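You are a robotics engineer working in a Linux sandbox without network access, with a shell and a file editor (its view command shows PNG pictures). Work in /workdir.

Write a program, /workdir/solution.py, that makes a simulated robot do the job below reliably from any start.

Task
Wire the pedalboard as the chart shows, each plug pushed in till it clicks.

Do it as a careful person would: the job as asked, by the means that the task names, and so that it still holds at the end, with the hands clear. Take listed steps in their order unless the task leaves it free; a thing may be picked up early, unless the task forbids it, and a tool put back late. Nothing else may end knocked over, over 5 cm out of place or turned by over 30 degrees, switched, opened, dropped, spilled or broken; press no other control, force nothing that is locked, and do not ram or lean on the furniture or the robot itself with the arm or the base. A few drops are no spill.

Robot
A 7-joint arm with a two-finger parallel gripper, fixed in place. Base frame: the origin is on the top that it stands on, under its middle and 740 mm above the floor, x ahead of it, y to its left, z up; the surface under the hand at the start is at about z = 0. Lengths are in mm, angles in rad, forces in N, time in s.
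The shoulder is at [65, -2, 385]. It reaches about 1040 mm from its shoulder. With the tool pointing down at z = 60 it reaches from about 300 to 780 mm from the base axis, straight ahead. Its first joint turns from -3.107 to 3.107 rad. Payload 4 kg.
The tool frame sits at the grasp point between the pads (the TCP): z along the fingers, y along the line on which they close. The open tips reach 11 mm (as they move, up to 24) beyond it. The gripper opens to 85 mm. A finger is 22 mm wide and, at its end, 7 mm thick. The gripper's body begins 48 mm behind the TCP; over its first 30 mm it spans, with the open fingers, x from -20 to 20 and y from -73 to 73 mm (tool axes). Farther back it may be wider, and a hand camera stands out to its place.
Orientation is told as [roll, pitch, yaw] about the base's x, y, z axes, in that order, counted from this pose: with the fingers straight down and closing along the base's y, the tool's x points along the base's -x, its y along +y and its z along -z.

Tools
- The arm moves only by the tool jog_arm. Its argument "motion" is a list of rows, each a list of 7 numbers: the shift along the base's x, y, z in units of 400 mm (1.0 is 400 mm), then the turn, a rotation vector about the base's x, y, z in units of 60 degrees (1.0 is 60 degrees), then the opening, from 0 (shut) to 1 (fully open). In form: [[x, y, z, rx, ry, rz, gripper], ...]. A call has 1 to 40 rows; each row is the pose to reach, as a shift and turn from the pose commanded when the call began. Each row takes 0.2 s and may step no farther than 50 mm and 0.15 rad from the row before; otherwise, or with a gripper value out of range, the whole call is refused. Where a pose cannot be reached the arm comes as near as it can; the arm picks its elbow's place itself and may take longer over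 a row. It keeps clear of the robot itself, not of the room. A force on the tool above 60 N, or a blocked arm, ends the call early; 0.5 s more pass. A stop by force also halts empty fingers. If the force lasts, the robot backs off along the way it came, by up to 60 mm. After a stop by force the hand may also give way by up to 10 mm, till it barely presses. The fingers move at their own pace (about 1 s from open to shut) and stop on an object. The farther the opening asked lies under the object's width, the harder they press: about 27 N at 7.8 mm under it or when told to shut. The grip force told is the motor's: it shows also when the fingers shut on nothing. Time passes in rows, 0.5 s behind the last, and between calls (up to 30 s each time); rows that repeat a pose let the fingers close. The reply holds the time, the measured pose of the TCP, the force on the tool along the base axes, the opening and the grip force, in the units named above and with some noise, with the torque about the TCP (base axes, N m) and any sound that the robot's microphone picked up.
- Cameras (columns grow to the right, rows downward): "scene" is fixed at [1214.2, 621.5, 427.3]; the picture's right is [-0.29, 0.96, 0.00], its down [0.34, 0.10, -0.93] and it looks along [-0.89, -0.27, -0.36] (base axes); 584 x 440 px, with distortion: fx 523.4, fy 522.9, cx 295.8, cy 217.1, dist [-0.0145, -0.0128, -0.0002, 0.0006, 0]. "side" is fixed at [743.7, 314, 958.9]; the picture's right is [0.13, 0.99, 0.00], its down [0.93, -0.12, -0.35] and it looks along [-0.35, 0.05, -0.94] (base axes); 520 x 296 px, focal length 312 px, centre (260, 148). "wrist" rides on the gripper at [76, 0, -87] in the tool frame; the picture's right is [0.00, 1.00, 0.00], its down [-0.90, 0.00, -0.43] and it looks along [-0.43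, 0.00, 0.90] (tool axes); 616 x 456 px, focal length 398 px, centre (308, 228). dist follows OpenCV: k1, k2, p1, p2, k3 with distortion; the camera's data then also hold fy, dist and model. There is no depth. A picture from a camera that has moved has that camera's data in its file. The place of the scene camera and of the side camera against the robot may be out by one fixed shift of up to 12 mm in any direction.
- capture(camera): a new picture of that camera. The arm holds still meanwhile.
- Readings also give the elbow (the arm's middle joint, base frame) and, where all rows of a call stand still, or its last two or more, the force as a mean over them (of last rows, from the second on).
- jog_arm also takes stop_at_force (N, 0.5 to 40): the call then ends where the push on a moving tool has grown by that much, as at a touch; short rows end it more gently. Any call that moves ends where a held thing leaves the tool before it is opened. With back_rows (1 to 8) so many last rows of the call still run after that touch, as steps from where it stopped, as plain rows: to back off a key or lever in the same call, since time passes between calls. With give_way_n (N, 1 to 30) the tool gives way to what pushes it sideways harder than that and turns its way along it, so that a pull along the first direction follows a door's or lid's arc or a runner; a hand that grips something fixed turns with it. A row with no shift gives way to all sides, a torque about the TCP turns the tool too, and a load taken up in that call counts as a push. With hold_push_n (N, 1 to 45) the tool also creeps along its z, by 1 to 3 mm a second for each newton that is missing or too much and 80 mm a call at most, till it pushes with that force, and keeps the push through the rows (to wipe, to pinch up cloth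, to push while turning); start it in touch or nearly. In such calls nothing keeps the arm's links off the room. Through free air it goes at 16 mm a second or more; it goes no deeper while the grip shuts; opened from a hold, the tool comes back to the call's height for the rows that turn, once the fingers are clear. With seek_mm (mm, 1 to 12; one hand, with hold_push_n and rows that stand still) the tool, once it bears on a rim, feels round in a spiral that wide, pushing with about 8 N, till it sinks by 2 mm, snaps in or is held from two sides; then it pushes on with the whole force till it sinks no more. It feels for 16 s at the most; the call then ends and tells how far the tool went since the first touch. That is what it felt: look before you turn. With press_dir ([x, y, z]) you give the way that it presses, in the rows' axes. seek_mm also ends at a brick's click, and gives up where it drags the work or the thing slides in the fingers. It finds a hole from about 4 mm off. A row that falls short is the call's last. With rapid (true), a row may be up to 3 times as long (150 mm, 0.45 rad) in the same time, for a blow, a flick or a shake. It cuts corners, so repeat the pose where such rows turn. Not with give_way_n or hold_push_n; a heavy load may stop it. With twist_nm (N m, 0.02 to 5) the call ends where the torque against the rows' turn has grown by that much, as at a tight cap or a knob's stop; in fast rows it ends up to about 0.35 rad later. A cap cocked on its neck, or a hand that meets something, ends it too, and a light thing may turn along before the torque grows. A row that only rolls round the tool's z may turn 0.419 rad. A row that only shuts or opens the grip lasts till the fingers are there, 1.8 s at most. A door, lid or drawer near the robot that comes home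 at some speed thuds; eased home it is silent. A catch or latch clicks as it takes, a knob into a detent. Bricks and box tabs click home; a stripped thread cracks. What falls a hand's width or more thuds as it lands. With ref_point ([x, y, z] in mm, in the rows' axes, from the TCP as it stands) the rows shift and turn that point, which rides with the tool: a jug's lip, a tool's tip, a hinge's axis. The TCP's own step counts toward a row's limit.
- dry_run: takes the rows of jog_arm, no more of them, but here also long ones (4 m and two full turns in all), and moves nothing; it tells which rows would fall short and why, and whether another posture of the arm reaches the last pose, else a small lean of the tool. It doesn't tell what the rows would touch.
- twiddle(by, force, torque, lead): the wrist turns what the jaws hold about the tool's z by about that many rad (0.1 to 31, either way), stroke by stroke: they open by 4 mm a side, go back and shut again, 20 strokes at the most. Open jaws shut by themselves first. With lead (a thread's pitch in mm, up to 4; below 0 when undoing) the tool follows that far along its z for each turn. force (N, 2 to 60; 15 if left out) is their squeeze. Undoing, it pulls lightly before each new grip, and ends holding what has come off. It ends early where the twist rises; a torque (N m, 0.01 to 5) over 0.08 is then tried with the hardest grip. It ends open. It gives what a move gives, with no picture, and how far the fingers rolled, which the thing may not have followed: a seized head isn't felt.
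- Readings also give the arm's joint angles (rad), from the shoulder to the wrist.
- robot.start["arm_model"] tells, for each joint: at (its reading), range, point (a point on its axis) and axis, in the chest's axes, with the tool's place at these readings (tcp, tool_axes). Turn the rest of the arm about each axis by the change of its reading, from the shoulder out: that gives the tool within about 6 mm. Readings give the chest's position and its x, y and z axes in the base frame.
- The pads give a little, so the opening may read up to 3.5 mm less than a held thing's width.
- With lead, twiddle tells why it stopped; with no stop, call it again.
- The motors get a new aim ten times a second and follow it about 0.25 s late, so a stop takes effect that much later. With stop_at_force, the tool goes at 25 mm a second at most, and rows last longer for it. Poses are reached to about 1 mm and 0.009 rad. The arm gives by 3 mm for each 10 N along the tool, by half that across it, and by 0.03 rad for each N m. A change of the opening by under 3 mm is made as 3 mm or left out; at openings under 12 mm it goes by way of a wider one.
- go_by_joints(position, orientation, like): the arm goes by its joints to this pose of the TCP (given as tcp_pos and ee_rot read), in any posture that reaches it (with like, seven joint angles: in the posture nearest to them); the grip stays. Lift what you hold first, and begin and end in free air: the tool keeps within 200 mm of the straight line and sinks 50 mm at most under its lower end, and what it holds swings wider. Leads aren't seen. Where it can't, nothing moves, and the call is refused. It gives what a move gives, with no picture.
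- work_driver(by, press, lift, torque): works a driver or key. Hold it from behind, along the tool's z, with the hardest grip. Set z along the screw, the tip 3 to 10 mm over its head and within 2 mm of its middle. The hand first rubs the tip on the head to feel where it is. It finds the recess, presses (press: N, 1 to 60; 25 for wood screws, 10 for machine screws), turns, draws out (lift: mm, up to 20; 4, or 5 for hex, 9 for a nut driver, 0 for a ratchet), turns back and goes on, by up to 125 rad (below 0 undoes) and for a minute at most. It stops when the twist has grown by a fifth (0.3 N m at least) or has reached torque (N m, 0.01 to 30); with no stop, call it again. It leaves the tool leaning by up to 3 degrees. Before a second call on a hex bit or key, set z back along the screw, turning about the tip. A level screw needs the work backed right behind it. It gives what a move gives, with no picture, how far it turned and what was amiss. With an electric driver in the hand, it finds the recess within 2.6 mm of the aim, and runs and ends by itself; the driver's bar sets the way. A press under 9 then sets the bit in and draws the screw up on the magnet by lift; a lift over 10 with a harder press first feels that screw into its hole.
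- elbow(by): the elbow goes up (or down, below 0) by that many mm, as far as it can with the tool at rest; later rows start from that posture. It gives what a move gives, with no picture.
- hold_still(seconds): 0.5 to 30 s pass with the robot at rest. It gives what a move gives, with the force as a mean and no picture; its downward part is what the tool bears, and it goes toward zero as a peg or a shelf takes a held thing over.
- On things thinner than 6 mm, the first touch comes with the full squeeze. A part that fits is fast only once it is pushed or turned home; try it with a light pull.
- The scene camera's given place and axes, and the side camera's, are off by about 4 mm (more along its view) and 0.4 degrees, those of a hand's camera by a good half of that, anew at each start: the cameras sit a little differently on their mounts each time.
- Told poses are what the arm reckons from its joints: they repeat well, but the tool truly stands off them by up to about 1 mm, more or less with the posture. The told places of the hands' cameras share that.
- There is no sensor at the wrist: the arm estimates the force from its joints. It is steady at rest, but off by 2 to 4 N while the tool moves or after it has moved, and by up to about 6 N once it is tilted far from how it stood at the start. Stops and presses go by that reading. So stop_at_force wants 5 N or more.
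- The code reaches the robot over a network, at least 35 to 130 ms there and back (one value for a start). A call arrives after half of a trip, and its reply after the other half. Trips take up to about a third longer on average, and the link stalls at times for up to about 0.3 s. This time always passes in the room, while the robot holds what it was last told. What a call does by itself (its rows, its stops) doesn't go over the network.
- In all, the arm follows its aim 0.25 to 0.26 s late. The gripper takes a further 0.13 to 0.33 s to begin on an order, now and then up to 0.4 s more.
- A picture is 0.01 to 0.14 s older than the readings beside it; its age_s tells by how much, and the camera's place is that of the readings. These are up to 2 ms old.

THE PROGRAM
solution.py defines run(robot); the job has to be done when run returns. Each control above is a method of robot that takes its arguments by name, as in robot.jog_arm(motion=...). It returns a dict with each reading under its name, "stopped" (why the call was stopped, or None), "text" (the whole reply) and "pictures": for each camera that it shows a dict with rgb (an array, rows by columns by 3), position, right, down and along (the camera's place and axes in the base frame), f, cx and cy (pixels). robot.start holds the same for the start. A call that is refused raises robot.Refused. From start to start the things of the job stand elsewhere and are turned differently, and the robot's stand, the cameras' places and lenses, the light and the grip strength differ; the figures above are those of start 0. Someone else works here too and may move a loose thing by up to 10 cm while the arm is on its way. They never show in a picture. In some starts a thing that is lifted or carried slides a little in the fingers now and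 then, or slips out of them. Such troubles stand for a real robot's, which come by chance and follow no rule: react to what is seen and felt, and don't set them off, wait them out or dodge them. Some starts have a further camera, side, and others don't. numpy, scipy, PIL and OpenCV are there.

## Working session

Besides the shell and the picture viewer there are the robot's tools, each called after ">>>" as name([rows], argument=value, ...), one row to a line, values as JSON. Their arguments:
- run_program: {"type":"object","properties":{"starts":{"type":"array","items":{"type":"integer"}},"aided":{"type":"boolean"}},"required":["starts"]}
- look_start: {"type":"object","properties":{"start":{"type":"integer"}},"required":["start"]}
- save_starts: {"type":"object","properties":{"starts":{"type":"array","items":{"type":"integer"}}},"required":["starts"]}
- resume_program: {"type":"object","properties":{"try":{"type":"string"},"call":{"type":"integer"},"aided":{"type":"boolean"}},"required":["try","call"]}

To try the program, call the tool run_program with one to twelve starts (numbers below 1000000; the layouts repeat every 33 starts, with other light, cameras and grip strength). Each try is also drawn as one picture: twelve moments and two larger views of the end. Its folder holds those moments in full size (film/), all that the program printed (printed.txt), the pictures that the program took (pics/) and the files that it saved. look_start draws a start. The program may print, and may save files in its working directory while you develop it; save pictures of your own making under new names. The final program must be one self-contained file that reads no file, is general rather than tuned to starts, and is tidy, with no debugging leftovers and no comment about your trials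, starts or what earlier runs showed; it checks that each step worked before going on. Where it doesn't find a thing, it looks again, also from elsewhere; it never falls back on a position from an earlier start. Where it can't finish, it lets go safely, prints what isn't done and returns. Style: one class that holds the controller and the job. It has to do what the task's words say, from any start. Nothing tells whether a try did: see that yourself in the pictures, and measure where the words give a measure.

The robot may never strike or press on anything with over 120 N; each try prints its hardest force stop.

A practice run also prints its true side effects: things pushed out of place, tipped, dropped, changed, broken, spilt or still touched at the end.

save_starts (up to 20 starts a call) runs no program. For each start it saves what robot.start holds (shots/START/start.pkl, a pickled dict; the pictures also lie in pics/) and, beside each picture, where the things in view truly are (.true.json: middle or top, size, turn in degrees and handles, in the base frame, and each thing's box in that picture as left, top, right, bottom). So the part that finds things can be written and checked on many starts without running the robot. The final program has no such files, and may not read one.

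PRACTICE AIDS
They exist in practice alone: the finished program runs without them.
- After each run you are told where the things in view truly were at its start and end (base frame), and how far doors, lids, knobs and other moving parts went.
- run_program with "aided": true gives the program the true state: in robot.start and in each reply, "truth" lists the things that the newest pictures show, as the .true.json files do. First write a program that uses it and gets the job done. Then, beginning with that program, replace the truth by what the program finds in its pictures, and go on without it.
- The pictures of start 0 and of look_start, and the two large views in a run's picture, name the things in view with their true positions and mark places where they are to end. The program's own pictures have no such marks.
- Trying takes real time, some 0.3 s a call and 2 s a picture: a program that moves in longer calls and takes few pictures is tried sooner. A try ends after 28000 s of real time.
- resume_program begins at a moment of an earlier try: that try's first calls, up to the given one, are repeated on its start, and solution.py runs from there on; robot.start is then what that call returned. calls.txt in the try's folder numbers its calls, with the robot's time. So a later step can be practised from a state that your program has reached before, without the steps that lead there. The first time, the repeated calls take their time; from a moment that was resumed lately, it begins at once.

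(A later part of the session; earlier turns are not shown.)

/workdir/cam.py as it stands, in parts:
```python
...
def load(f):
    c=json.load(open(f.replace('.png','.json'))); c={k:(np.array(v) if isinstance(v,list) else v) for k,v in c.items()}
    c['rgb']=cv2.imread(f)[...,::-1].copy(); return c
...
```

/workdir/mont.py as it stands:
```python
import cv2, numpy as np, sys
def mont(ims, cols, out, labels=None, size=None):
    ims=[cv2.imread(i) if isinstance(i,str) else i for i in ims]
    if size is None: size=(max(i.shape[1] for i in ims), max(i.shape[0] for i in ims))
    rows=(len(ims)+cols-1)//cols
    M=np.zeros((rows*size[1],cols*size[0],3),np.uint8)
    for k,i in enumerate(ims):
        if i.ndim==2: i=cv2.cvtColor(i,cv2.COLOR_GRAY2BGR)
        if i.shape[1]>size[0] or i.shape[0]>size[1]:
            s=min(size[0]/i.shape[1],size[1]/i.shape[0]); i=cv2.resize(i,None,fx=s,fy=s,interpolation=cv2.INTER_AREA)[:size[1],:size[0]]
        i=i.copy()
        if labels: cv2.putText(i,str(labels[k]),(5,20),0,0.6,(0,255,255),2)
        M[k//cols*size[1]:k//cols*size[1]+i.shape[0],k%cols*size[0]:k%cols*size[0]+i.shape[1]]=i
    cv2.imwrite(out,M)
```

```bash
cd /workdir; cut -c1-215 runs/008_start0/log.txt | sed "s/{'stop_at_force': /{/; s/ {} / /; s/stopped in row/STOP/" | awk 'NR>2 && NR<75' | sed 's/J \[[^]]*\]//; s/: the force on the tool.*//'
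```

```text
  jog 13 t 8.9 real 12 at [  -0.1 -118.8  311.8] err [-0.1  1.2 -0.2] 0.2 F [-0.2, -0.7, 0.4] w 85.1 0.1   
coarse [359.         514.           0.79594487] 8.785714285714285 [5 3 0 2 1 4]
[ 0  1  2  3  4  5  6  7  8  9 10 11] 0.2789485253414428 [360.45802439 514.18415624   0.79582569]
  jog 5 t 11.0 real 16 at [110.  -74.1 189.9] err [ 0.   0.9 -0.1] 0.4 F [0.6, 0.1, -0.3] w 85.1 0.0   
[ 2  5  6  7  8  9 10 11] 0.17564382309512727 [358.05108548 513.96681358   0.80003873] [ 2.9104  1.      1.0431 -0.0002  0.0007  0.0042]
  jog 8 t 13.4 real 20 at [  60.3 -110.2  130.3] err [ 0.3 -0.2  0.3] 0.4 F [-0.1, -1.1, 0.9] w 85.1 0.1   
[ 5  6  7  8  9 10 11] 0.16821759093118038 [357.84367874 514.42408056   0.79901017] [2.7879 0.9021 1.1634 0.001  0.0013 0.0035]
  jog 7 t 15.6 real 23 at [ -60.7 -110.   130.1] err [-0.7 -0.   0.1] 0.2 F [0.0, -1.7, -1.4] w 85.1 0.1   
[0 1 2 3 4 5 6] 0.20042557596154809 [358.10488875 514.35214924   0.80063226] [ 2.3863  1.2617  1.324  -0.0007  0.0001  0.0045]
  jog 8 t 18.1 real 27 at [-110.3  -75.1  189.8] err [-0.3 -0.1 -0.2] 0.1 F [-0.3, -1.4, -1.7] w 85.1 0.0   
[ 0  1  2  3  4  5  6 10] 0.21493635426210692 [358.22678772 514.74226605   0.79991268] [ 2.1597  1.221   1.466  -0.0005  0.0007  0.0039]
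TRANSFER red 1
  jog 4 t 19.6 real 30 at [-215.1  -69.8  150.9] err [-0.1  0.2  0.9] 0.2 F [-1.3, -0.4, 0.1] w 25.5 0.1   
   TRUTH r(-255,-64,7;-16,90) r(-210,-77,7;-16,90) y(-143,-76,7;-9,90) y(-96,-85,7;-9,90) b(-37,-97,7;-16,90) b(9,-109,7;-16,90) w(53,-83,7;-2,90) w(101,-84,7;-2,90) g(170,-120,7;29,90) g(211,-97,7;29,90)
   grasp depth 3.8 roll 0.0
  jog 2 t 20.7 real 32 at [-216.5  -98.8   88.5] err [-0.4  0.1 -0.3] 0.4 F [-0.8, 0.8, -0.8] w 25.5 0.1   
  jog 5 t 22.4 real 35 at [-213.5  -91.7   26.7] err [ 0.4 -0.4 -0.1] 0.4 F [-1.2, 0.1, -1.2] w 25.5 0.0   
  jog 1 t 23.8 real 38 at [-213.5  -91.7   26.6] err [ 0.4 -0.5 -0.2] 0.3 F [-1.1, 0.3, -1.0] w 14.3 27.0   
   TRUTH r(-255,-64,7;-16,90) r(-209,-77,7;-16,90) y(-143,-76,7;-9,90) y(-96,-85,7;-9,90) b(-37,-97,7;-16,90) b(9,-109,7;-16,90) w(53,-83,7;-2,90) w(101,-84,7;-2,90) g(170,-120,7;29,90) g(211,-97,7;29,90)
  jog 7 t 25.8 real 46 at [-186.7  -66.    63.1] err [ 0.3 -0.3 -0.5] 0.2 F [-0.1, -0.7, -0.5] w 14.3 27.0   
   TRUTH r(-258,-63,7;-6,90) r(-186,-51,44;0,90) y(-143,-76,7;-9,90) y(-96,-85,7;-9,90) b(-37,-97,7;-16,90) b(9,-109,7;-16,90) w(53,-83,7;-2,90) w(101,-84,7;-2,90) g(170,-120,7;29,90) g(211,-97,7;29,90)
  jog 4 {8} t 27.3 real 52 at [-186.6  -47.    63.4] err [ 0.4  0.7 -0.2] 0.2 F [-0.2, -0.9, -0.2] w 14.3 26.9   
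   HEARD snap
  jog 7 {19} t 29.2 real 62 at [-186.2  -26.9   63.2] err [  0.8 -10.2  -0.4] 1.0 F [10.6, -12.8, 2.0] w 14.3 27.0   |heard: snap
   TRUTH r(-267,-48,7;11,90) r(-186,-12,44;0,90) y(-143,-76,7;-9,90) y(-96,-85,7;-9,90) b(-37,-97,7;-16,90) b(9,-109,7;-16,90) w(53,-83,7;-2,90) w(101,-84,7;-2,90) g(170,-120,7;29,90) g(211,-97,7;29,90)
  jog 8 t 31.9 real 68 at [-186.4  -42.   113.7] err [-0.1 -0.1  0.5] 0.3 F [-1.2, -0.1, 0.1] w 24.1 0.0   
TRANSFER yellow 3
  jog 2 t 33.4 real 70 at [-105.   -70.5  150.1] err [-0.  -0.5  0.1] 0.2 F [-1.3, 0.6, -0.6] w 27.2 0.1   
   TRUTH r(-267,-48,7;11,90) r(-186,-12,44;0,91) y(-143,-76,7;-9,90) y(-96,-85,7;-9,90) b(-37,-97,7;-16,90) b(9,-109,7;-16,90) w(53,-83,7;-2,90) w(101,-84,7;-2,90) g(170,-120,7;29,90) g(211,-97,7;29,90)
   grasp depth 3.8 roll -0.0
  jog 2 t 34.6 real 72 at [-147.3  -98.9   88.3] err [-0.5  0.3 -0.5] 0.1 F [-0.9, 0.1, -0.6] w 27.2 0.0   
  jog 5 t 36.2 real 75 at [-145.4  -91.6   26.2] err [ 0.1 -0.4 -0.6] 0.1 F [-1.3, 0.2, -1.5] w 27.2 0.2   
  jog 1 t 37.6 real 77 at [-145.6  -91.5   26.2] err [ 0.  -0.3 -0.6] 0.1 F [-1.4, 0.3, -1.7] w 14.3 27.5   
   TRUTH r(-267,-48,7;11,90) r(-186,-12,44;0,91) y(-143,-77,7;-9,90) y(-96,-85,7;-9,90) b(-37,-97,7;-16,90) b(9,-109,7;-16,90) w(53,-83,7;-2,90) w(101,-84,7;-2,90) g(170,-120,7;29,90) g(211,-97,7;29,90)
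  jog 7 t 39.7 real 86 at [-105.2  -65.2   62.8] err [-0.2  0.4 -0.4] 0.2 F [1.3, 0.8, -1.7] w 14.3 26.9   
   TRUTH r(-269,-46,7;16,90) r(-186,-12,44;0,91) y(-105,-50,44;0,90) y(-86,-65,7;0,90) b(-37,-97,7;-16,90) b(9,-109,7;-16,90) w(53,-83,7;-2,90) w(101,-84,7;-2,90) g(170,-120,7;29,90) g(211,-97,7;29,90)
  jog 5 {8} t 41.4 real 93 at [-104.6  -47.9   62.8] err [ 0.4 -0.3 -0.4] 0.2 F [2.1, 1.0, -1.8] w 14.3 26.8   
   HEARD snap
  jog 7 {19} t 43.4 real 103 at [-104.4  -26.4   62.8] err [ 0.6 -9.8 -0.4] 0.9 F [7.5, -9.7, 1.4] w 14.3 26.7   |heard: snap
   TRUTH r(-267,-46,7;16,90) r(-186,-12,44;0,91) y(-104,-12,44;0,91) y(-76,-40,7;3,90) b(-37,-97,7;-16,90) b(9,-109,7;-16,90) w(53,-83,7;-2,90) w(101,-84,7;-2,90) g(170,-120,7;29,90) g(211,-97,7;29,90)
  jog 8 t 46.0 real 109 at [-104.3  -41.9  112.5] err [ 0.1 -0.6 -0.3] 0.2 F [0.1, 0.8, -1.6] w 24.1 0.1   
TRANSFER blue 5
  jog 3 t 47.7 real 111 at [ -5.4 -70.2 149.7] err [-0.4 -0.2 -0.3] 0.3 F [-0.7, -0.8, -1.5] w 27.2 0.0   
   TRUTH r(-267,-46,7;16,90) r(-186,-12,44;0,91) y(-104,-12,44;0,91) y(-76,-40,7;3,90) b(-37,-97,7;-16,90) b(9,-109,7;-16,90) w(53,-83,7;-2,90) w(101,-84,7;-2,90) g(170,-120,7;29,90) g(211,-97,7;29,90)
   grasp depth 3.8 roll 0.0
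  jog 2 t 48.8 real 114 at [ -43.5 -119.3   87.8] err [-0.4 -0.2 -1. ] 0.2 F [-0.5, -1.5, -0.5] w 27.2 0.0   
  jog 5 t 50.4 real 117 at [ -41.3 -111.6   26. ] err [-0.4 -0.2 -0.8] 0.1 F [0.1, -1.1, -1.1] w 27.2 0.1   
  jog 1 t 51.6 real 119 at [ -41.1 -111.7   27.1] err [-0.2 -0.3  0.3] 0.1 F [-0.1, -0.8, -1.4] w 14.3 26.3   
   TRUTH r(-267,-46,7;16,90) r(-186,-12,44;0,91) y(-104,-12,44;0,91) y(-76,-40,7;3,90) b(-37,-97,7;-16,90) b(9,-109,7;-16,90) w(53,-83,7;-2,90) w(101,-84,7;-2,90) g(170,-120,7;29,90) g(211,-97,7;29,90)
  jog 7 t 53.6 real 130 at [-23.1 -65.5  63.8] err [-0.1  0.2 -0.3] 0.4 F [-0.7, -0.2, -3.2] w 14.3 26.4   
   TRUTH r(-267,-46,7;16,90) r(-186,-12,44;0,91) y(-104,-12,44;0,91) y(-76,-40,7;3,90) b(-23,-50,44;0,90) b(39,-74,7;-13,90) w(54,-82,7;-2,90) w(101,-84,7;-2,90) g(170,-120,7;29,90) g(211,-97,7;29,90)
  jog 5 {8} t 55.3 real 137 at [-22.5 -47.9  63.9] err [ 0.5 -0.2 -0.2] 0.2 F [0.5, -0.5, -2.2] w 14.3 27.1   
   HEARD snap
  jog 7 {19} t 57.3 real 145 at [-22.2 -28.   63.6] err [  0.8 -11.4  -0.5] 0.9 F [7.3, -11.4, 0.5] w 14.3 26.9   |heard: snap
   TRUTH r(-267,-46,7;16,90) r(-186,-12,44;0,91) y(-104,-12,44;0,91) y(-76,-40,7;3,90) b(-22,-13,44;0,91) b(43,-58,7;-12,90) w(54,-82,7;-2,90) w(101,-84,7;-2,90) g(170,-120,7;29,90) g(211,-97,7;29,90)
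  jog 8 t 59.9 real 152 at [-22.9 -43.5 113.8] err [-0.7 -0.5  0.2] 0.2 F [0.0, 0.3, -2.0] w 24.1 0.1   
TRANSFER white 7
  jog 3 t 61.1 real 153 at [ 95.  -70.9 149.5] err [ 0.  -0.9 -0.5] 0.3 F [0.9, 0.0, -1.1] w 27.2 0.3   
   TRUTH r(-267,-46,7;16,90) r(-186,-12,44;0,91) y(-104,-12,44;0,91) y(-76,-40,7;3,90) b(-22,-13,44;0,91) b(43,-58,7;-12,90) w(54,-82,7;-2,90) w(101,-84,7;-2,90) g(170,-120,7;29,90) g(211,-97,7;29,90)
   grasp depth 3.8 roll -0.0
  jog 2 t 62.2 real 155 at [  53.9 -105.5   89.6] err [0.7 0.2 0.8] 0.2 F [-0.2, -0.1, 1.0] w 27.2 0.0   
  jog 5 t 63.9 real 159 at [ 56.4 -98.1  34.1] err [ 2.9 -0.4  7.3] 0.3 F [-0.7, -2.0, 11.5] w 27.7 1.0   
  jog 1 t 65.2 real 163 at [ 56.2 -98.1  33.6] err [ 2.7 -0.3  6.8] 0.5 F [-0.7, -1.6, 9.4] w 13.2 26.4   
   TRUTH r(-267,-46,7;16,90) r(-186,-12,44;0,91) y(-104,-12,44;0,91) y(-76,-40,7;3,90) b(-22,-13,44;0,91) b(49,-48,7;-16,90) w(58,-83,7;-4,90) w(101,-84,7;-2,90) g(170,-120,7;29,90) g(211,-97,7;29,90)
  jog 6 t 67.1 real 172 at [ 58.8 -64.7  70.3] err [-0.2  0.8 -0.3] 0.2 F [0.4, -0.6, -0.7] w 13.2 26.9   
   TRUTH r(-267,-46,7;16,90) r(-186,-12,44;0,91) y(-104,-12,44;0,91) y(-76,-40,7;3,90) b(-22,-13,44;0,91) b(45,-46,7;-14,90) w(59,-51,44;-2,90) w(110,-73,7;-7,90) g(170,-120,7;29,90) g(211,-97,7;29,90)
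  jog 5 {8} t 68.8 real 180 at [ 59.2 -47.7  70.4] err [ 0.2 -0.2 -0.2] 0.2 F [0.0, -0.4, -0.9] w 12.9 27.0   
  jog 7 {19} t 70.6 real 187 at [ 59.5 -30.9  73.7] err [  0.5 -14.4   3.1] 0.3 F [-0.3, -0.8, 0.6] w 0.0 17.2  STOP 5: the held thing left the tool;
  jog 7 {14} t 72.0 real 194 at [ 59.7 -22.8  74.3] err [ 0.2 -5.9  0.6] 0.4 F [1.4, -1.7, 1.9] w 0.0 17.3  STOP 5: the held thing left the tool; the
   TRUTH r(-267,-46,7;16,90) r(-186,-12,44;0,91) y(-104,-12,44;0,91) y(-76,-40,7;3,90) b(-22,-13,44;0,91) b(45,-46,7;-14,90) w(60,-32,42;0,94) w(117,-62,7;-10,90) g(170,-120,7;29,90) g(211,-97,7;29,90)
  jog 8 t 74.8 real 202 at [ 59.2 -38.2 124.3] err [-0.5 -0.4  0. ] 0.4 F [-0.2, -0.8, -0.9] w 24.1 0.1   
TRANSFER green 9
```

View /workdir/runs/008_start0/film.png

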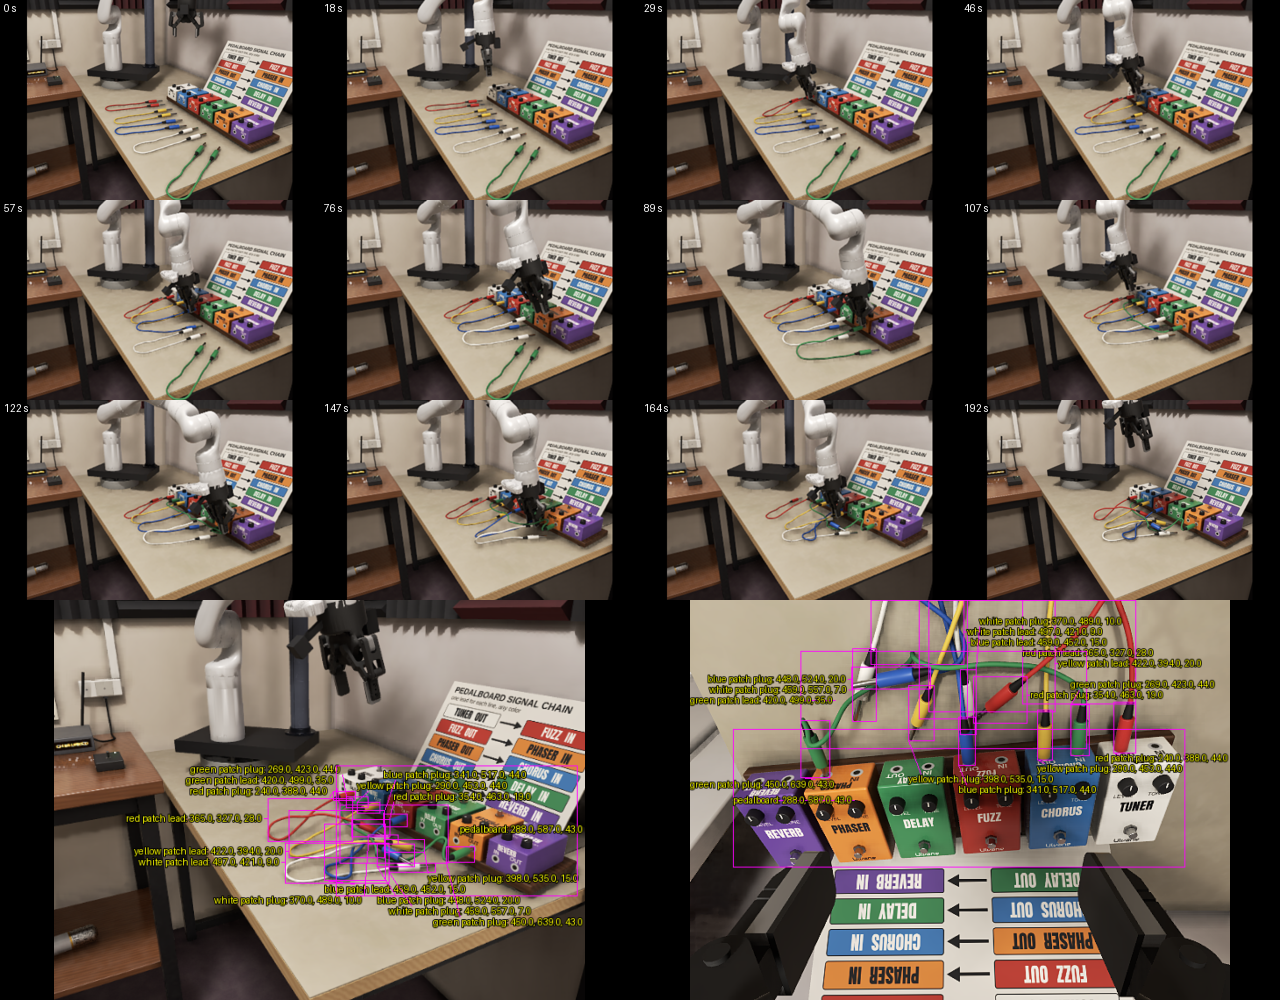

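```bash
cd /workdir; cat > plog.py <<'E'
import sys,re
for d in sys.argv[1:]:
    print('==',d); L=open(d+'/log.txt').read().split('TRANSFER ')
    print(L[0].strip().split('\n')[-1])
    for b in L[1:]:
        ls=b.strip().split('\n'); T=[l for l in ls if 'TRUTH' in l]; c=ls[0][0]
        own=lambda t:' '.join(x for x in t.split() if x.startswith(c+'('))
        ev=[]
        for l in ls:
            if 'depth' in l: ev.append(l.strip()[6:])
            if 'HEARD' in l or 'MISS' in l or l=='none': ev.append(l.split()[-1])
            m=re.search(r'err \[(.*?)\] (\S+) F \[(.*?)\] w (\S+)',l)
            if m:
                e=[float(x) for x in m[1].split()];F=sum(float(x)**2 for x in m[3].split(','))**.5
                if max(map(abs,e))>2.5 or F>6 or 'left the' in l: ev.append(f"[e{e} F{F:.0f} w{m[4]}{' LEFT' if 'left the' in l else ''}{' SHORT' if 'short' in l else ''}]")
        print(ls[0],'|',own(T[0]),'->',own(T[3]) if len(T)>3 else '','\n      ',' '.join(ev))
E
python3 plog.py runs/008_start{0,8,27,20}
```

```text
== runs/008_start0
[ 0  1  2  3  4  5  6 10] 0.21493635426210692 [358.22678772 514.74226605   0.79991268] [ 2.1597  1.221   1.466  -0.0005  0.0007  0.0039]
red 1 | r(-255,-64,7;-16,90) r(-210,-77,7;-16,90) -> r(-267,-48,7;11,90) r(-186,-12,44;0,90) 
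       depth 3.8 roll 0.0 snap [e[0.8, -10.2, -0.4] F17 w14.3]
yellow 3 | y(-143,-76,7;-9,90) y(-96,-85,7;-9,90) -> y(-104,-12,44;0,91) y(-76,-40,7;3,90) 
       depth 3.8 roll -0.0 snap [e[0.6, -9.8, -0.4] F12 w14.3]
blue 5 | b(-37,-97,7;-16,90) b(9,-109,7;-16,90) -> b(-22,-13,44;0,91) b(43,-58,7;-12,90) 
       depth 3.8 roll 0.0 snap [e[0.8, -11.4, -0.5] F14 w14.3]
white 7 | w(54,-82,7;-2,90) w(101,-84,7;-2,90) -> w(60,-32,42;0,94) w(117,-62,7;-10,90) 
       depth 3.8 roll -0.0 [e[2.9, -0.4, 7.3] F12 w27.7] [e[2.7, -0.3, 6.8] F10 w13.2] [e[0.5, -14.4, 3.1] F1 w0.0 LEFT] [e[0.2, -5.9, 0.6] F3 w0.0 LEFT]
green 9 | g(170,-120,7;29,90) g(211,-97,7;29,90) -> g(142,-25,43;0,91) g(223,-59,7;-15,90) 
       depth -2.5 roll -21.0 [e[1.8, -12.2, 5.6] F1 w0.0 LEFT]
green 2 | g(142,-25,43;0,91) g(223,-59,7;-15,90) -> g(142,-25,44;-1,91) g(-139,-14,44;1,91) 
       depth -0.4 roll -14.0 snap [e[1.3, -11.8, -0.4] F15 w14.3]
white 10 | w(60,-32,43;0,92) w(117,-61,7;-10,90) -> w(68,-40,7;-15,90) w(120,-59,7;-15,90) 
       depth 3.8 roll -0.0 [e[5.8, -2.9, 9.0] F12 w30.0] [e[6.8, -3.2, 11.6] F13 w12.9] [e[-3.0, -1.0, -1.6] F8 w3.9] [e[-5.2, -0.9, -3.5] F10 w3.9] [e[-5.5, -6.6, -4.2] F14 w3.9] [e[-7.5, -20.6, -5.5] F24 w3.9] [e[-1.1, -8.6, -1.5] F9 w3.9]
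blue 8 | b(-13,2,44;4,91) b(54,-24,7;-14,90) -> b(-10,11,44;6,91) b(100,-4,44;-3,91) 
       depth 3.8 roll 0.0 [e[0.6, -18.3, -0.8] F17 w28.3] [e[1.6, -17.6, -1.4] F15 w28.3]
yellow 6 | y(-92,3,44;6,91) y(-66,-22,7;9,90) -> y(-92,5,44;6,91) y(25,-11,40;-1,95) 
       thud depth 3.8 roll -0.0 [e[3.0, -1.2, 2.3] F4 w25.2] [e[1.5, -12.9, -0.9] F13 w14.3] [e[1.3, -18.0, -1.8] F18 w14.3]
red 4 | r(-268,-47,7;16,90) r(-173,-5,44;7,91) -> r(-58,-20,45;-1,93) r(-173,-4,44;7,91) 
       depth 3.8 roll -0.0 [e[1.2, -21.3, -0.7] F2 w14.0] [e[-1.1, -13.6, 0.5] F3 w14.0]
== runs/008_start8
[ 0  1  2  3  4  5  6 10] 0.26864232448710773 [637.7617371  162.00668483   0.03691914] [-1.3336 -2.1666  5.9451 -0.0003  0.0006 -0.0006]
red 1 | r(-214,-159,7;42,90) r(-177,-130,7;34,90) -> r(-302,-108,7;47,90) r(-188,-11,44;-0,89) 
       depth 3.8 roll -0.0 snap [e[-1.4, -10.1, 0.2] F18 w14.5]
yellow 3 | y(-81,-83,7;-175,90) y(-29,-92,8;154,92) -> y(-106,-11,44;-179,90) y(-18,-63,7;118,90) 
       depth 3.8 roll -0.0 snap [e[-1.0, -9.7, -0.0] F16 w14.5]
blue 5 | b(-1,-104,7;1,90) b(47,-103,7;1,90) -> b(-24,-11,44;-0,89) b(76,-71,7;-29,90) 
       depth 3.8 roll 0.0 snap [e[-1.2, -9.5, -0.2] F15 w14.5]
white 7 | w(104,-99,7;-6,90) w(151,-105,7;-6,90) -> w(58,-11,44;-0,90) w(172,-85,7;-38,90) 
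       depth 3.8 roll 0.0 snap [e[-1.2, -9.4, -0.1] F13 w14.5]
green 9 | g(221,-102,7;5,90) g(269,-98,7;5,90) -> g(140,-22,43;1,91) g(277,-87,7;-34,90) 
       depth -2.8 roll -22.0 [e[1.4, -17.1, 5.2] F4 w0.0] [e[1.0, -3.0, 0.3] F8 w0.0] [e[-1.7, 0.4, -5.2] F1 w23.9]
green 2 | g(140,-22,43;-0,91) g(277,-87,7;-34,90) -> g(130,-11,44;-7,90) g(-141,1,48;-1,84) 
       [e[-1.8, 0.5, -5.5] F2 w26.9] depth -3.7 roll -25.0 [e[-1.9, -0.3, -5.6] F2 w26.9] [e[-0.5, 0.6, -2.9] F3 w14.5] [e[-1.7, 0.2, -5.3] F1 w14.5] [e[-1.4, -0.0, -5.6] F1 w14.5] [e[-0.8, -9.4, -5.1] F2 w14.1] MISS [e[-0.2, -9.1, 0.2] F13 w14.5] [e[-0.4, -9.7, -0.1] F15 w14.5]
white 10 | w(50,10,44;-6,90) w(175,-84,7;-45,90) -> w(58,34,44;-1,90) w(189,-1,46;-0,92) 
       depth 3.8 roll -0.0 [e[0.9, -10.3, 0.2] F11 w14.1] [e[2.2, -13.5, 1.2] F1 w14.1]
blue 8 | b(-24,36,44;-2,90) b(88,-63,7;-45,90) -> b(-24,36,44;-1,90) b(104,4,44;-0,89) 
       depth 3.8 roll -0.0 [e[-0.6, -3.4, -1.2] F4 w14.1] [e[-0.5, -11.1, 0.2] F12 w14.1] [e[-1.7, -3.9, -7.9] F12 w24.4]
yellow 6 | y(-106,38,44;179,91) y(19,-15,7;120,90) -> y(-106,38,44;179,91) y(23,11,44;-179,90) 
       depth 3.8 roll 0.0 [e[2.0, -1.4, 3.1] F5 w27.3]
red 4 | r(-332,-98,7;62,90) r(-188,40,44;-1,90) -> r(-59,13,44;-0,90) r(-188,40,44;-1,90) 
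       depth 3.8 roll 0.0
== runs/008_start27
[ 0  1  2  3  4  5  6  9 10] 0.3505959606277123 [497.4477095  118.74365679   6.24243991] [-0.3096 -1.785  -2.6583  0.0007 -0.0025 -0.0017]
red 1 | r(-248,-90,7;-20,90) r(-202,-106,7;-20,90) -> r(-271,-61,7;19,90) r(-187,-11,44;-1,90) 
       depth 0.8 roll 10.0 snap [e[0.0, -9.4, -0.6] F1 w14.4]
yellow 3 | y(-140,-126,7;2,90) y(-92,-124,7;2,90) -> y(-105,-22,43;-1,91) y(-45,-47,7;-7,90) 
       depth 3.8 roll 0.0 [e[1.3, -21.6, 3.1] F5 w14.4] [e[-0.2, -14.0, 0.1] F5 w14.4]
blue 5 | b(-9,-97,7;-8,90) b(38,-104,7;-8,90) -> b(-23,-13,44;0,89) b(70,-68,7;-28,90) 
       depth 3.8 roll 0.0 [e[-1.5, 0.2, -3.2] F2 w26.8] [e[1.0, -0.2, -0.5] F8 w14.4] snap [e[-0.9, -10.7, -2.2] F18 w14.4]
white 7 | w(93,-127,7;14,90) w(139,-115,7;14,90) -> w(59,-12,44;-1,90) w(164,-75,7;-33,90) 
       depth 3.8 roll 0.0 [e[-1.4, -0.2, -2.8] F3 w26.8] [e[0.2, 0.2, -0.6] F8 w14.4] [e[-1.2, 0.5, -3.2] F4 w14.4] [e[-1.1, 0.5, -2.6] F3 w14.4] snap [e[-0.8, -11.3, -2.7] F18 w14.4]
green 9 | g(210,-76,7;-4,90) g(258,-78,7;-4,90) -> g(141,-13,44;-1,90) g(264,-75,7;-29,90) 
       depth 3.8 roll -0.0 [e[-0.6, 0.4, -2.6] F2 w26.8] [e[-1.2, -0.0, -2.8] F1 w14.4] snap [e[-0.8, -11.8, -2.5] F17 w14.4]
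green 2 | g(141,-13,44;-1,90) g(264,-74,7;-29,90) -> g(141,-13,44;-1,90) g(-140,-11,44;0,90) 
       [e[-1.0, 0.4, -2.7] F3 w26.8] depth 3.8 roll -0.0 [e[-0.6, 0.5, -2.9] F1 w14.0] snap [e[-0.6, -10.5, -2.6] F3 w14.0]
white 10 | w(59,-12,44;-1,90) w(165,-76,7;-44,90) -> w(59,-12,44;-1,90) w(187,-13,44;-1,89) 
       depth 3.8 roll 0.0 snap [e[0.3, -12.3, 0.5] F17 w14.4]
blue 8 | b(-23,-12,44;-1,90) b(70,-68,7;-28,90) -> b(-22,-11,44;0,90) b(106,-23,44;-2,89) 
       depth 3.8 roll 0.0 [e[0.0, 0.1, 4.1] F4 w14.0] [e[-0.0, -0.3, 3.9] F4 w14.0] [e[0.1, -4.0, 4.1] F8 w14.0] [e[0.1, -21.7, 4.5] F8 w14.4] [e[-0.2, -15.1, -0.3] F10 w14.4] [e[-4.6, -0.6, -6.8] F14 w24.8]
yellow 6 | y(-212,12,83;-17,75) y(-43,-31,7;-50,90) -> y(-157,4,44;-1,91) y(-62,-39,7;-31,90) 
       [e[3.4, -0.6, -2.6] F15 w26.8] depth 3.8 roll 0.0 [e[1.7, -3.1, -0.3] F9 w26.8] [e[4.4, 1.2, 40.6] F10 w29.2] [e[0.8, -9.7, 39.1] F20 w3.2] [e[-1.9, -5.8, -7.5] F2 w3.2] [e[-2.5, -5.7, -8.8] F2 w3.2] [e[-4.3, -7.5, -10.8] F7 w3.2] [e[-3.1, -11.0, -11.5] F9 w3.2] [e[-2.7, -12.6, -11.8] F12 w3.2] [e[-2.8, -4.7, -7.3] F2 w24.0]
red 4 | r(-363,79,7;3,90) r(-238,16,44;-2,91) -> r(-363,79,7;3,90) r(-238,16,44;-2,91) 
       [e[-3.0, -5.6, -7.7] F3 w27.2] depth -4.4 roll 27.0 [e[1.3, -10.2, -5.6] F2 w27.2] [e[0.3, -15.7, 36.7] F13 w26.0] [e[1.5, -14.8, 30.5] F2 w0.0] [e[-284.9, 76.1, -34.6] F3 w0.0] [e[-285.3, 76.5, -34.8] F1 w0.0] [e[-285.4, 76.5, -34.8] F3 w0.0] [e[-285.4, 77.1, -34.8] F3 w0.0] [e[-285.2, 76.5, -34.1] F2 w0.0] [e[-285.5, 76.5, -34.6] F3 w0.0] [e[-285.1, 76.7, -34.7] F4 w24.0] [e[-285.3, 76.5, -34.3] F3 w85.2]
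== runs/008_start20
[ 0  1  2  3  4  5  6  9 10] 0.37360185341218555 [500.0760416  115.81503471   6.25126766] [ 0.2068 -3.5753 -1.2919 -0.0008 -0.0012  0.0036]
red 1 | r(-236,-104,7;-8,90) r(-188,-111,7;-8,90) -> r(-267,-56,7;19,90) r(-187,-10,44;-0,90) 
       depth 3.2 roll 2.0 snap [e[-0.3, -8.4, -0.3] F4 w14.5]
yellow 3 | y(-108,-164,7;45,90) y(-67,-135,7;41,90) -> y(-105,-10,44;-0,89) y(-69,-38,7;10,90) 
       [e[0.1, -2.7, 0.5] F1 w26.9] depth 3.8 roll -0.0 [e[0.1, -2.7, 0.7] F1 w26.9] snap [e[-0.2, -11.3, 0.8] F17 w14.5]
blue 5 | b(16,-68,7;169,90) b(71,-89,8;135,92) -> b(-23,-11,44;180,90) b(70,-78,7;122,90) 
       depth 3.8 roll -0.0 snap [e[0.1, -10.8, 1.0] F14 w14.5] [e[0.4, -2.6, 1.0] F1 w23.9]
white 7 | w(97,-107,7;-2,90) w(145,-108,7;-2,90) -> w(59,-11,44;-0,90) w(160,-89,7;-28,90) 
       depth 3.8 roll 0.0 snap [e[0.0, -12.5, 0.2] F16 w14.5]
green 9 | g(186,-90,7;1,90) g(233,-88,7;2,90) -> g(141,-11,44;-0,90) g(248,-72,7;-31,90) 
       [e[0.9, -2.7, 0.1] F1 w26.9] depth 3.8 roll -0.0 [e[0.3, -2.9, 0.4] F1 w14.1] snap [e[0.1, -12.4, 0.5] F12 w14.5]
green 2 | g(141,-11,44;-0,90) g(247,-72,7;-31,90) -> g(140,-11,44;-1,90) g(-141,-10,44;-0,90) 
       [e[0.3, -3.1, 0.2] F1 w26.9] depth 3.8 roll 0.0 [e[0.3, -2.7, -0.0] F1 w26.9] snap [e[1.0, -11.9, 0.5] F3 w14.5]
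white 10 | w(59,-11,44;-0,90) w(166,-85,7;-46,90) -> w(58,-11,44;-0,90) w(187,-12,44;-0,90) 
       depth 3.8 roll -0.0 snap [e[-0.1, -10.0, 1.1] F12 w14.1]
blue 8 | b(-23,-11,44;180,90) b(71,-79,7;120,90) -> b(5,18,44;-173,91) b(93,-32,7;121,90) 
       depth 3.8 roll 0.0 [e[2.0, -0.1, 5.8] F12 w14.1] [e[2.8, -2.8, 2.6] F6 w3.1] [e[1.7, -8.2, 1.0] F11 w3.1] [e[2.9, -11.7, 0.2] F15 w3.1] [e[3.5, -13.3, -0.6] F17 w3.1] [e[-1.5, 4.4, -7.3] F15 w23.9]
yellow 6 | y(-214,33,96;-18,68) y(-99,-14,8;-51,87) -> y(-141,6,44;6,91) y(-110,-16,9;-68,82) 
       [e[3.4, -1.7, -2.3] F15 w24.4] depth 3.8 roll 0.0 [e[13.7, -27.5, 0.4] F30 w26.0] [e[5.5, -16.4, 9.8] F37 w26.0] [e[6.4, -17.2, 9.6] F38 w24.4] [e[-1.8, -9.7, -2.1] F4 w24.4] MISS [e[4.8, -5.6, -0.1] F14 w24.4] [e[4.0, -6.1, -0.3] F15 w24.4]
red 4 | r(-369,34,7;18,90) r(-224,-1,47;6,89) -> r(-369,34,7;18,90) r(-224,-1,47;6,89) 
       depth -4.0 roll 26.0 [e[3.9, -4.5, 58.0] F2 w27.3] [e[3.9, -4.6, 58.0] F2 w0.0] [e[3.7, -4.4, 58.4] F1 w0.0] [e[3.5, -4.8, 58.8] F2 w0.0] [e[3.9, -4.2, 58.4] F2 w0.0] [e[3.4, -4.3, 58.0] F1 w0.0] [e[3.8, -4.2, 58.5] F1 w0.0] [e[3.6, -4.4, 58.3] F2 w23.9] [e[2.9, -4.4, 58.5] F2 w85.3]
```

```bash
cd /workdir; f(){ awk -v a="TRANSFER $2" '$0==a{p=1;print;next} /^TRANSFER/{p=0} p' runs/008_start$1/log.txt | grep -v TRUTH | sed "s/{'stop_at_force': /{/; s/ {} / /; s/stopped in row/STOP/; s/: the force on the tool.*//; s/real [0-9]* //" | cut -c1-190; }; f 27 'red 1' | tail -5; f 27 'yellow 3' | tail -6; f 27 'blue 8' | tail -6;  f 27 'yellow 6' | head -2; f 20 'blue 8' | tail -6
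cat > pv.py <<'E'
import sys,glob,pickle,cv2
from mont import mont
def show(fs,cols=3,out='v/a.png',size=None):
    mont([pickle.load(open(f,'rb'))['rgb'][...,::-1] for f in fs],cols,out,[f.split('/')[-2][-7:]+' '+f.split('/')[-1][1:-4] for f in fs],size)
if __name__=='__main__':
    show([glob.glob(f'runs/{a.split(":")[0]}/v{int(k):03d}_*.pkl')[0] for a in sys.argv[1:] for k in a.split(':')[1].split(',')])
E
ls runs/008_start27/*.pkl | xargs -n1 basename | tr '\n' ' ' | cut -c1-200; python3 pv.py 008_start27:1,15,31,41,45,46 008_start20:31,41,46
```

```text
  jog 8 t 27.3 at [-185.8  -66.3   66.4] err [0.  0.  0.2] 0.3 F [1.8, -0.7, 0.6] w 14.0 36.5 J [0.3, 0.9, 0.5, 2.5, -1.7, 0.6, 0.2]  
  jog 4 {8} t 28.7 at [-185.7  -48.8   66. ] err [ 0.1 -0.6 -0.2] 0.2 F [0.0, -2.4, -2.4] w 14.0 36.5 J [0.3, 0.9, 0.5, 2.5, -1.7, 0.6, 0.1]  
   HEARD snap
  jog 7 {19} t 31.1 at [-185.8  -26.6   65.6] err [ 0.  -9.4 -0.6] 1.0 F [1.2, 0.2, -0.6] w 14.4 36.5 J [0.4, 0.8, 0.5, 2.5, -1.7, 0.6, 0.1] STOP 7
  jog 8 t 33.7 at [-185.9  -43.2  116.3] err [-0.1 -1.5  0.7] 0.9 F [0.0, -2.9, 1.2] w 24.0 0.1 J [0.4, 0.7, 0.5, 2.5, -1.4, 0.6, -0.2]  
  jog 7 t 41.2 at [-104.4  -66.2   64.7] err [ 0.6 -0.6  0.5] 1.1 F [1.1, -1.6, 0.0] w 14.4 36.6 J [0.2, 0.8, 0.4, 2.3, -1.4, 0.6, -0.1]  
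  jog 1 t 42.0 at [-105.7  -66.1   64.6] err [-0.2 -1.2  1. ] 1.1 F [1.1, -1.6, -0.1] w 14.4 36.9 J [0.2, 0.8, 0.4, 2.3, -1.4, 0.6, -0.1]  
  jog 4 {8} t 43.3 at [-104.7  -48.6   64.5] err [ 0.9 -1.8  0.9] 0.9 F [4.8, -3.0, -0.3] w 14.4 36.9 J [0.3, 0.8, 0.4, 2.3, -1.5, 0.6, -0.2]  
  jog 7 {19} t 45.1 at [-104.3  -37.5   66.7] err [  1.3 -21.6   3.1] 0.3 F [3.6, -1.4, 3.6] w 14.4 35.9 J [0.3, 0.8, 0.4, 2.3, -1.5, 0.6, -0.2] STOP 6
  jog 7 {14} t 46.8 at [-104.5  -37.5   66.8] err [ -0.2 -14.    0.1] 0.2 F [2.6, -2.6, 3.5] w 14.4 36.8 J [0.3, 0.8, 0.4, 2.3, -1.5, 0.6, -0.2] STOP 6
  jog 8 t 49.4 at [-106.4  -53.   114.7] err [-1.9 -0.5 -2.1] 0.6 F [1.9, -0.2, 0.6] w 24.0 0.0 J [0.3, 0.7, 0.5, 2.3, -1.2, 0.6, -0.4]  
  jog 12 t 135.3 at [105.  -68.4  68.1] err [0.  0.1 4.1] 0.7 F [1.2, -3.7, -0.5] w 14.0 36.8 J [0.2, 1.0, 0.5, 1.5, -1.0, 0.9, -0.8]  
  jog 1 t 136.1 at [104.9 -68.9  63.9] err [-0.  -0.3  3.9] 0.7 F [0.8, -3.7, -0.4] w 14.0 36.8 J [0.2, 1.0, 0.5, 1.5, -1.0, 0.9, -0.8]  
  jog 4 {8} t 137.4 at [105.1 -54.6  64.1] err [ 0.1 -4.   4.1] 0.5 F [2.0, -7.8, 0.5] w 14.0 36.4 J [0.2, 1.0, 0.5, 1.5, -1.0, 0.9, -0.9]  
  jog 7 {19} t 139.7 at [105.1 -41.3  64.5] err [  0.1 -21.7   4.5] 0.6 F [4.2, -0.5, -7.0] w 14.4 36.5 J [0.3, 1.0, 0.5, 1.5, -1.0, 0.9, -0.9] STOP 7
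  jog 8 {14} t 142.0 at [105.  -42.4  64.2] err [ -0.2 -15.1  -0.3] 0.7 F [4.0, -1.8, -9.3] w 14.4 37.0 J [0.3, 1.0, 0.5, 1.5, -1.0, 0.9, -0.9] STOP 8
  jog 8 t 144.6 at [100.4 -58.  107.4] err [-4.6 -0.6 -6.8] 1.0 F [-3.4, -4.6, -12.3] w 24.8 1.6 J [0.3, 1.0, 0.5, 1.5, -0.9, 1.0, -0.9]  
TRANSFER yellow 6
  jog 4 t 146.4 at [-70.6 -70.6 147.4] err [ 3.4 -0.6 -2.6] 0.3 F [7.8, -5.3, -11.1] w 26.8 0.0 J [0.3, 0.6, 0.5, 2.2, -1.0, 0.7, -0.6]  
  jog 16 t 141.5 at [106.6 -69.3  71.5] err [ 1.6 -2.1  1.7] 0.4 F [1.0, -3.9, 2.1] w 3.1 43.4 J [0.0, 1.0, 0.2, 1.5, -0.6, 0.8, -1.1]  
  jog 1 t 142.4 at [106.2 -67.9  70.6] err [ 2.8 -2.8  2.6] 0.5 F [2.0, -4.3, 2.8] w 3.1 43.6 J [0.0, 1.0, 0.2, 1.5, -0.6, 0.8, -1.1]  
  jog 5 {8} t 144.0 at [105.1 -55.3  69. ] err [ 1.7 -8.2  1. ] 0.3 F [1.4, -10.8, 0.8] w 3.1 43.4 J [0.1, 1.0, 0.2, 1.5, -0.6, 0.7, -1.1]  
  jog 7 {19} t 146.0 at [106.3 -27.7  68.2] err [  2.9 -11.7   0.2] 0.7 F [2.0, -14.6, -1.0] w 3.1 43.7 J [0.1, 1.0, 0.2, 1.5, -0.6, 0.7, -1.1]  
  jog 8 {14} t 148.2 at [106.9 -15.4  67.4] err [  3.5 -13.3  -0.6] 0.9 F [2.6, -16.5, -1.7] w 3.1 43.5 J [0.1, 1.0, 0.2, 1.5, -0.6, 0.7, -1.2]  
  jog 8 t 151.1 at [105.4 -26.  110.1] err [-1.5  4.4 -7.3] 0.4 F [3.9, 3.6, -13.5] w 23.9 0.0 J [0.1, 0.9, 0.2, 1.5, -0.6, 0.8, -1.2]  
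v001_survey.pkl v002_calib.pkl v003_calib.pkl v004_calib.pkl v005_calib.pkl v006_over.pkl v007_pre.pkl v008_held.pkl v009_front.pkl v010_in.pkl v011_over.pkl v012_pre.pkl v013_held.pkl v014_front.pkl 
```

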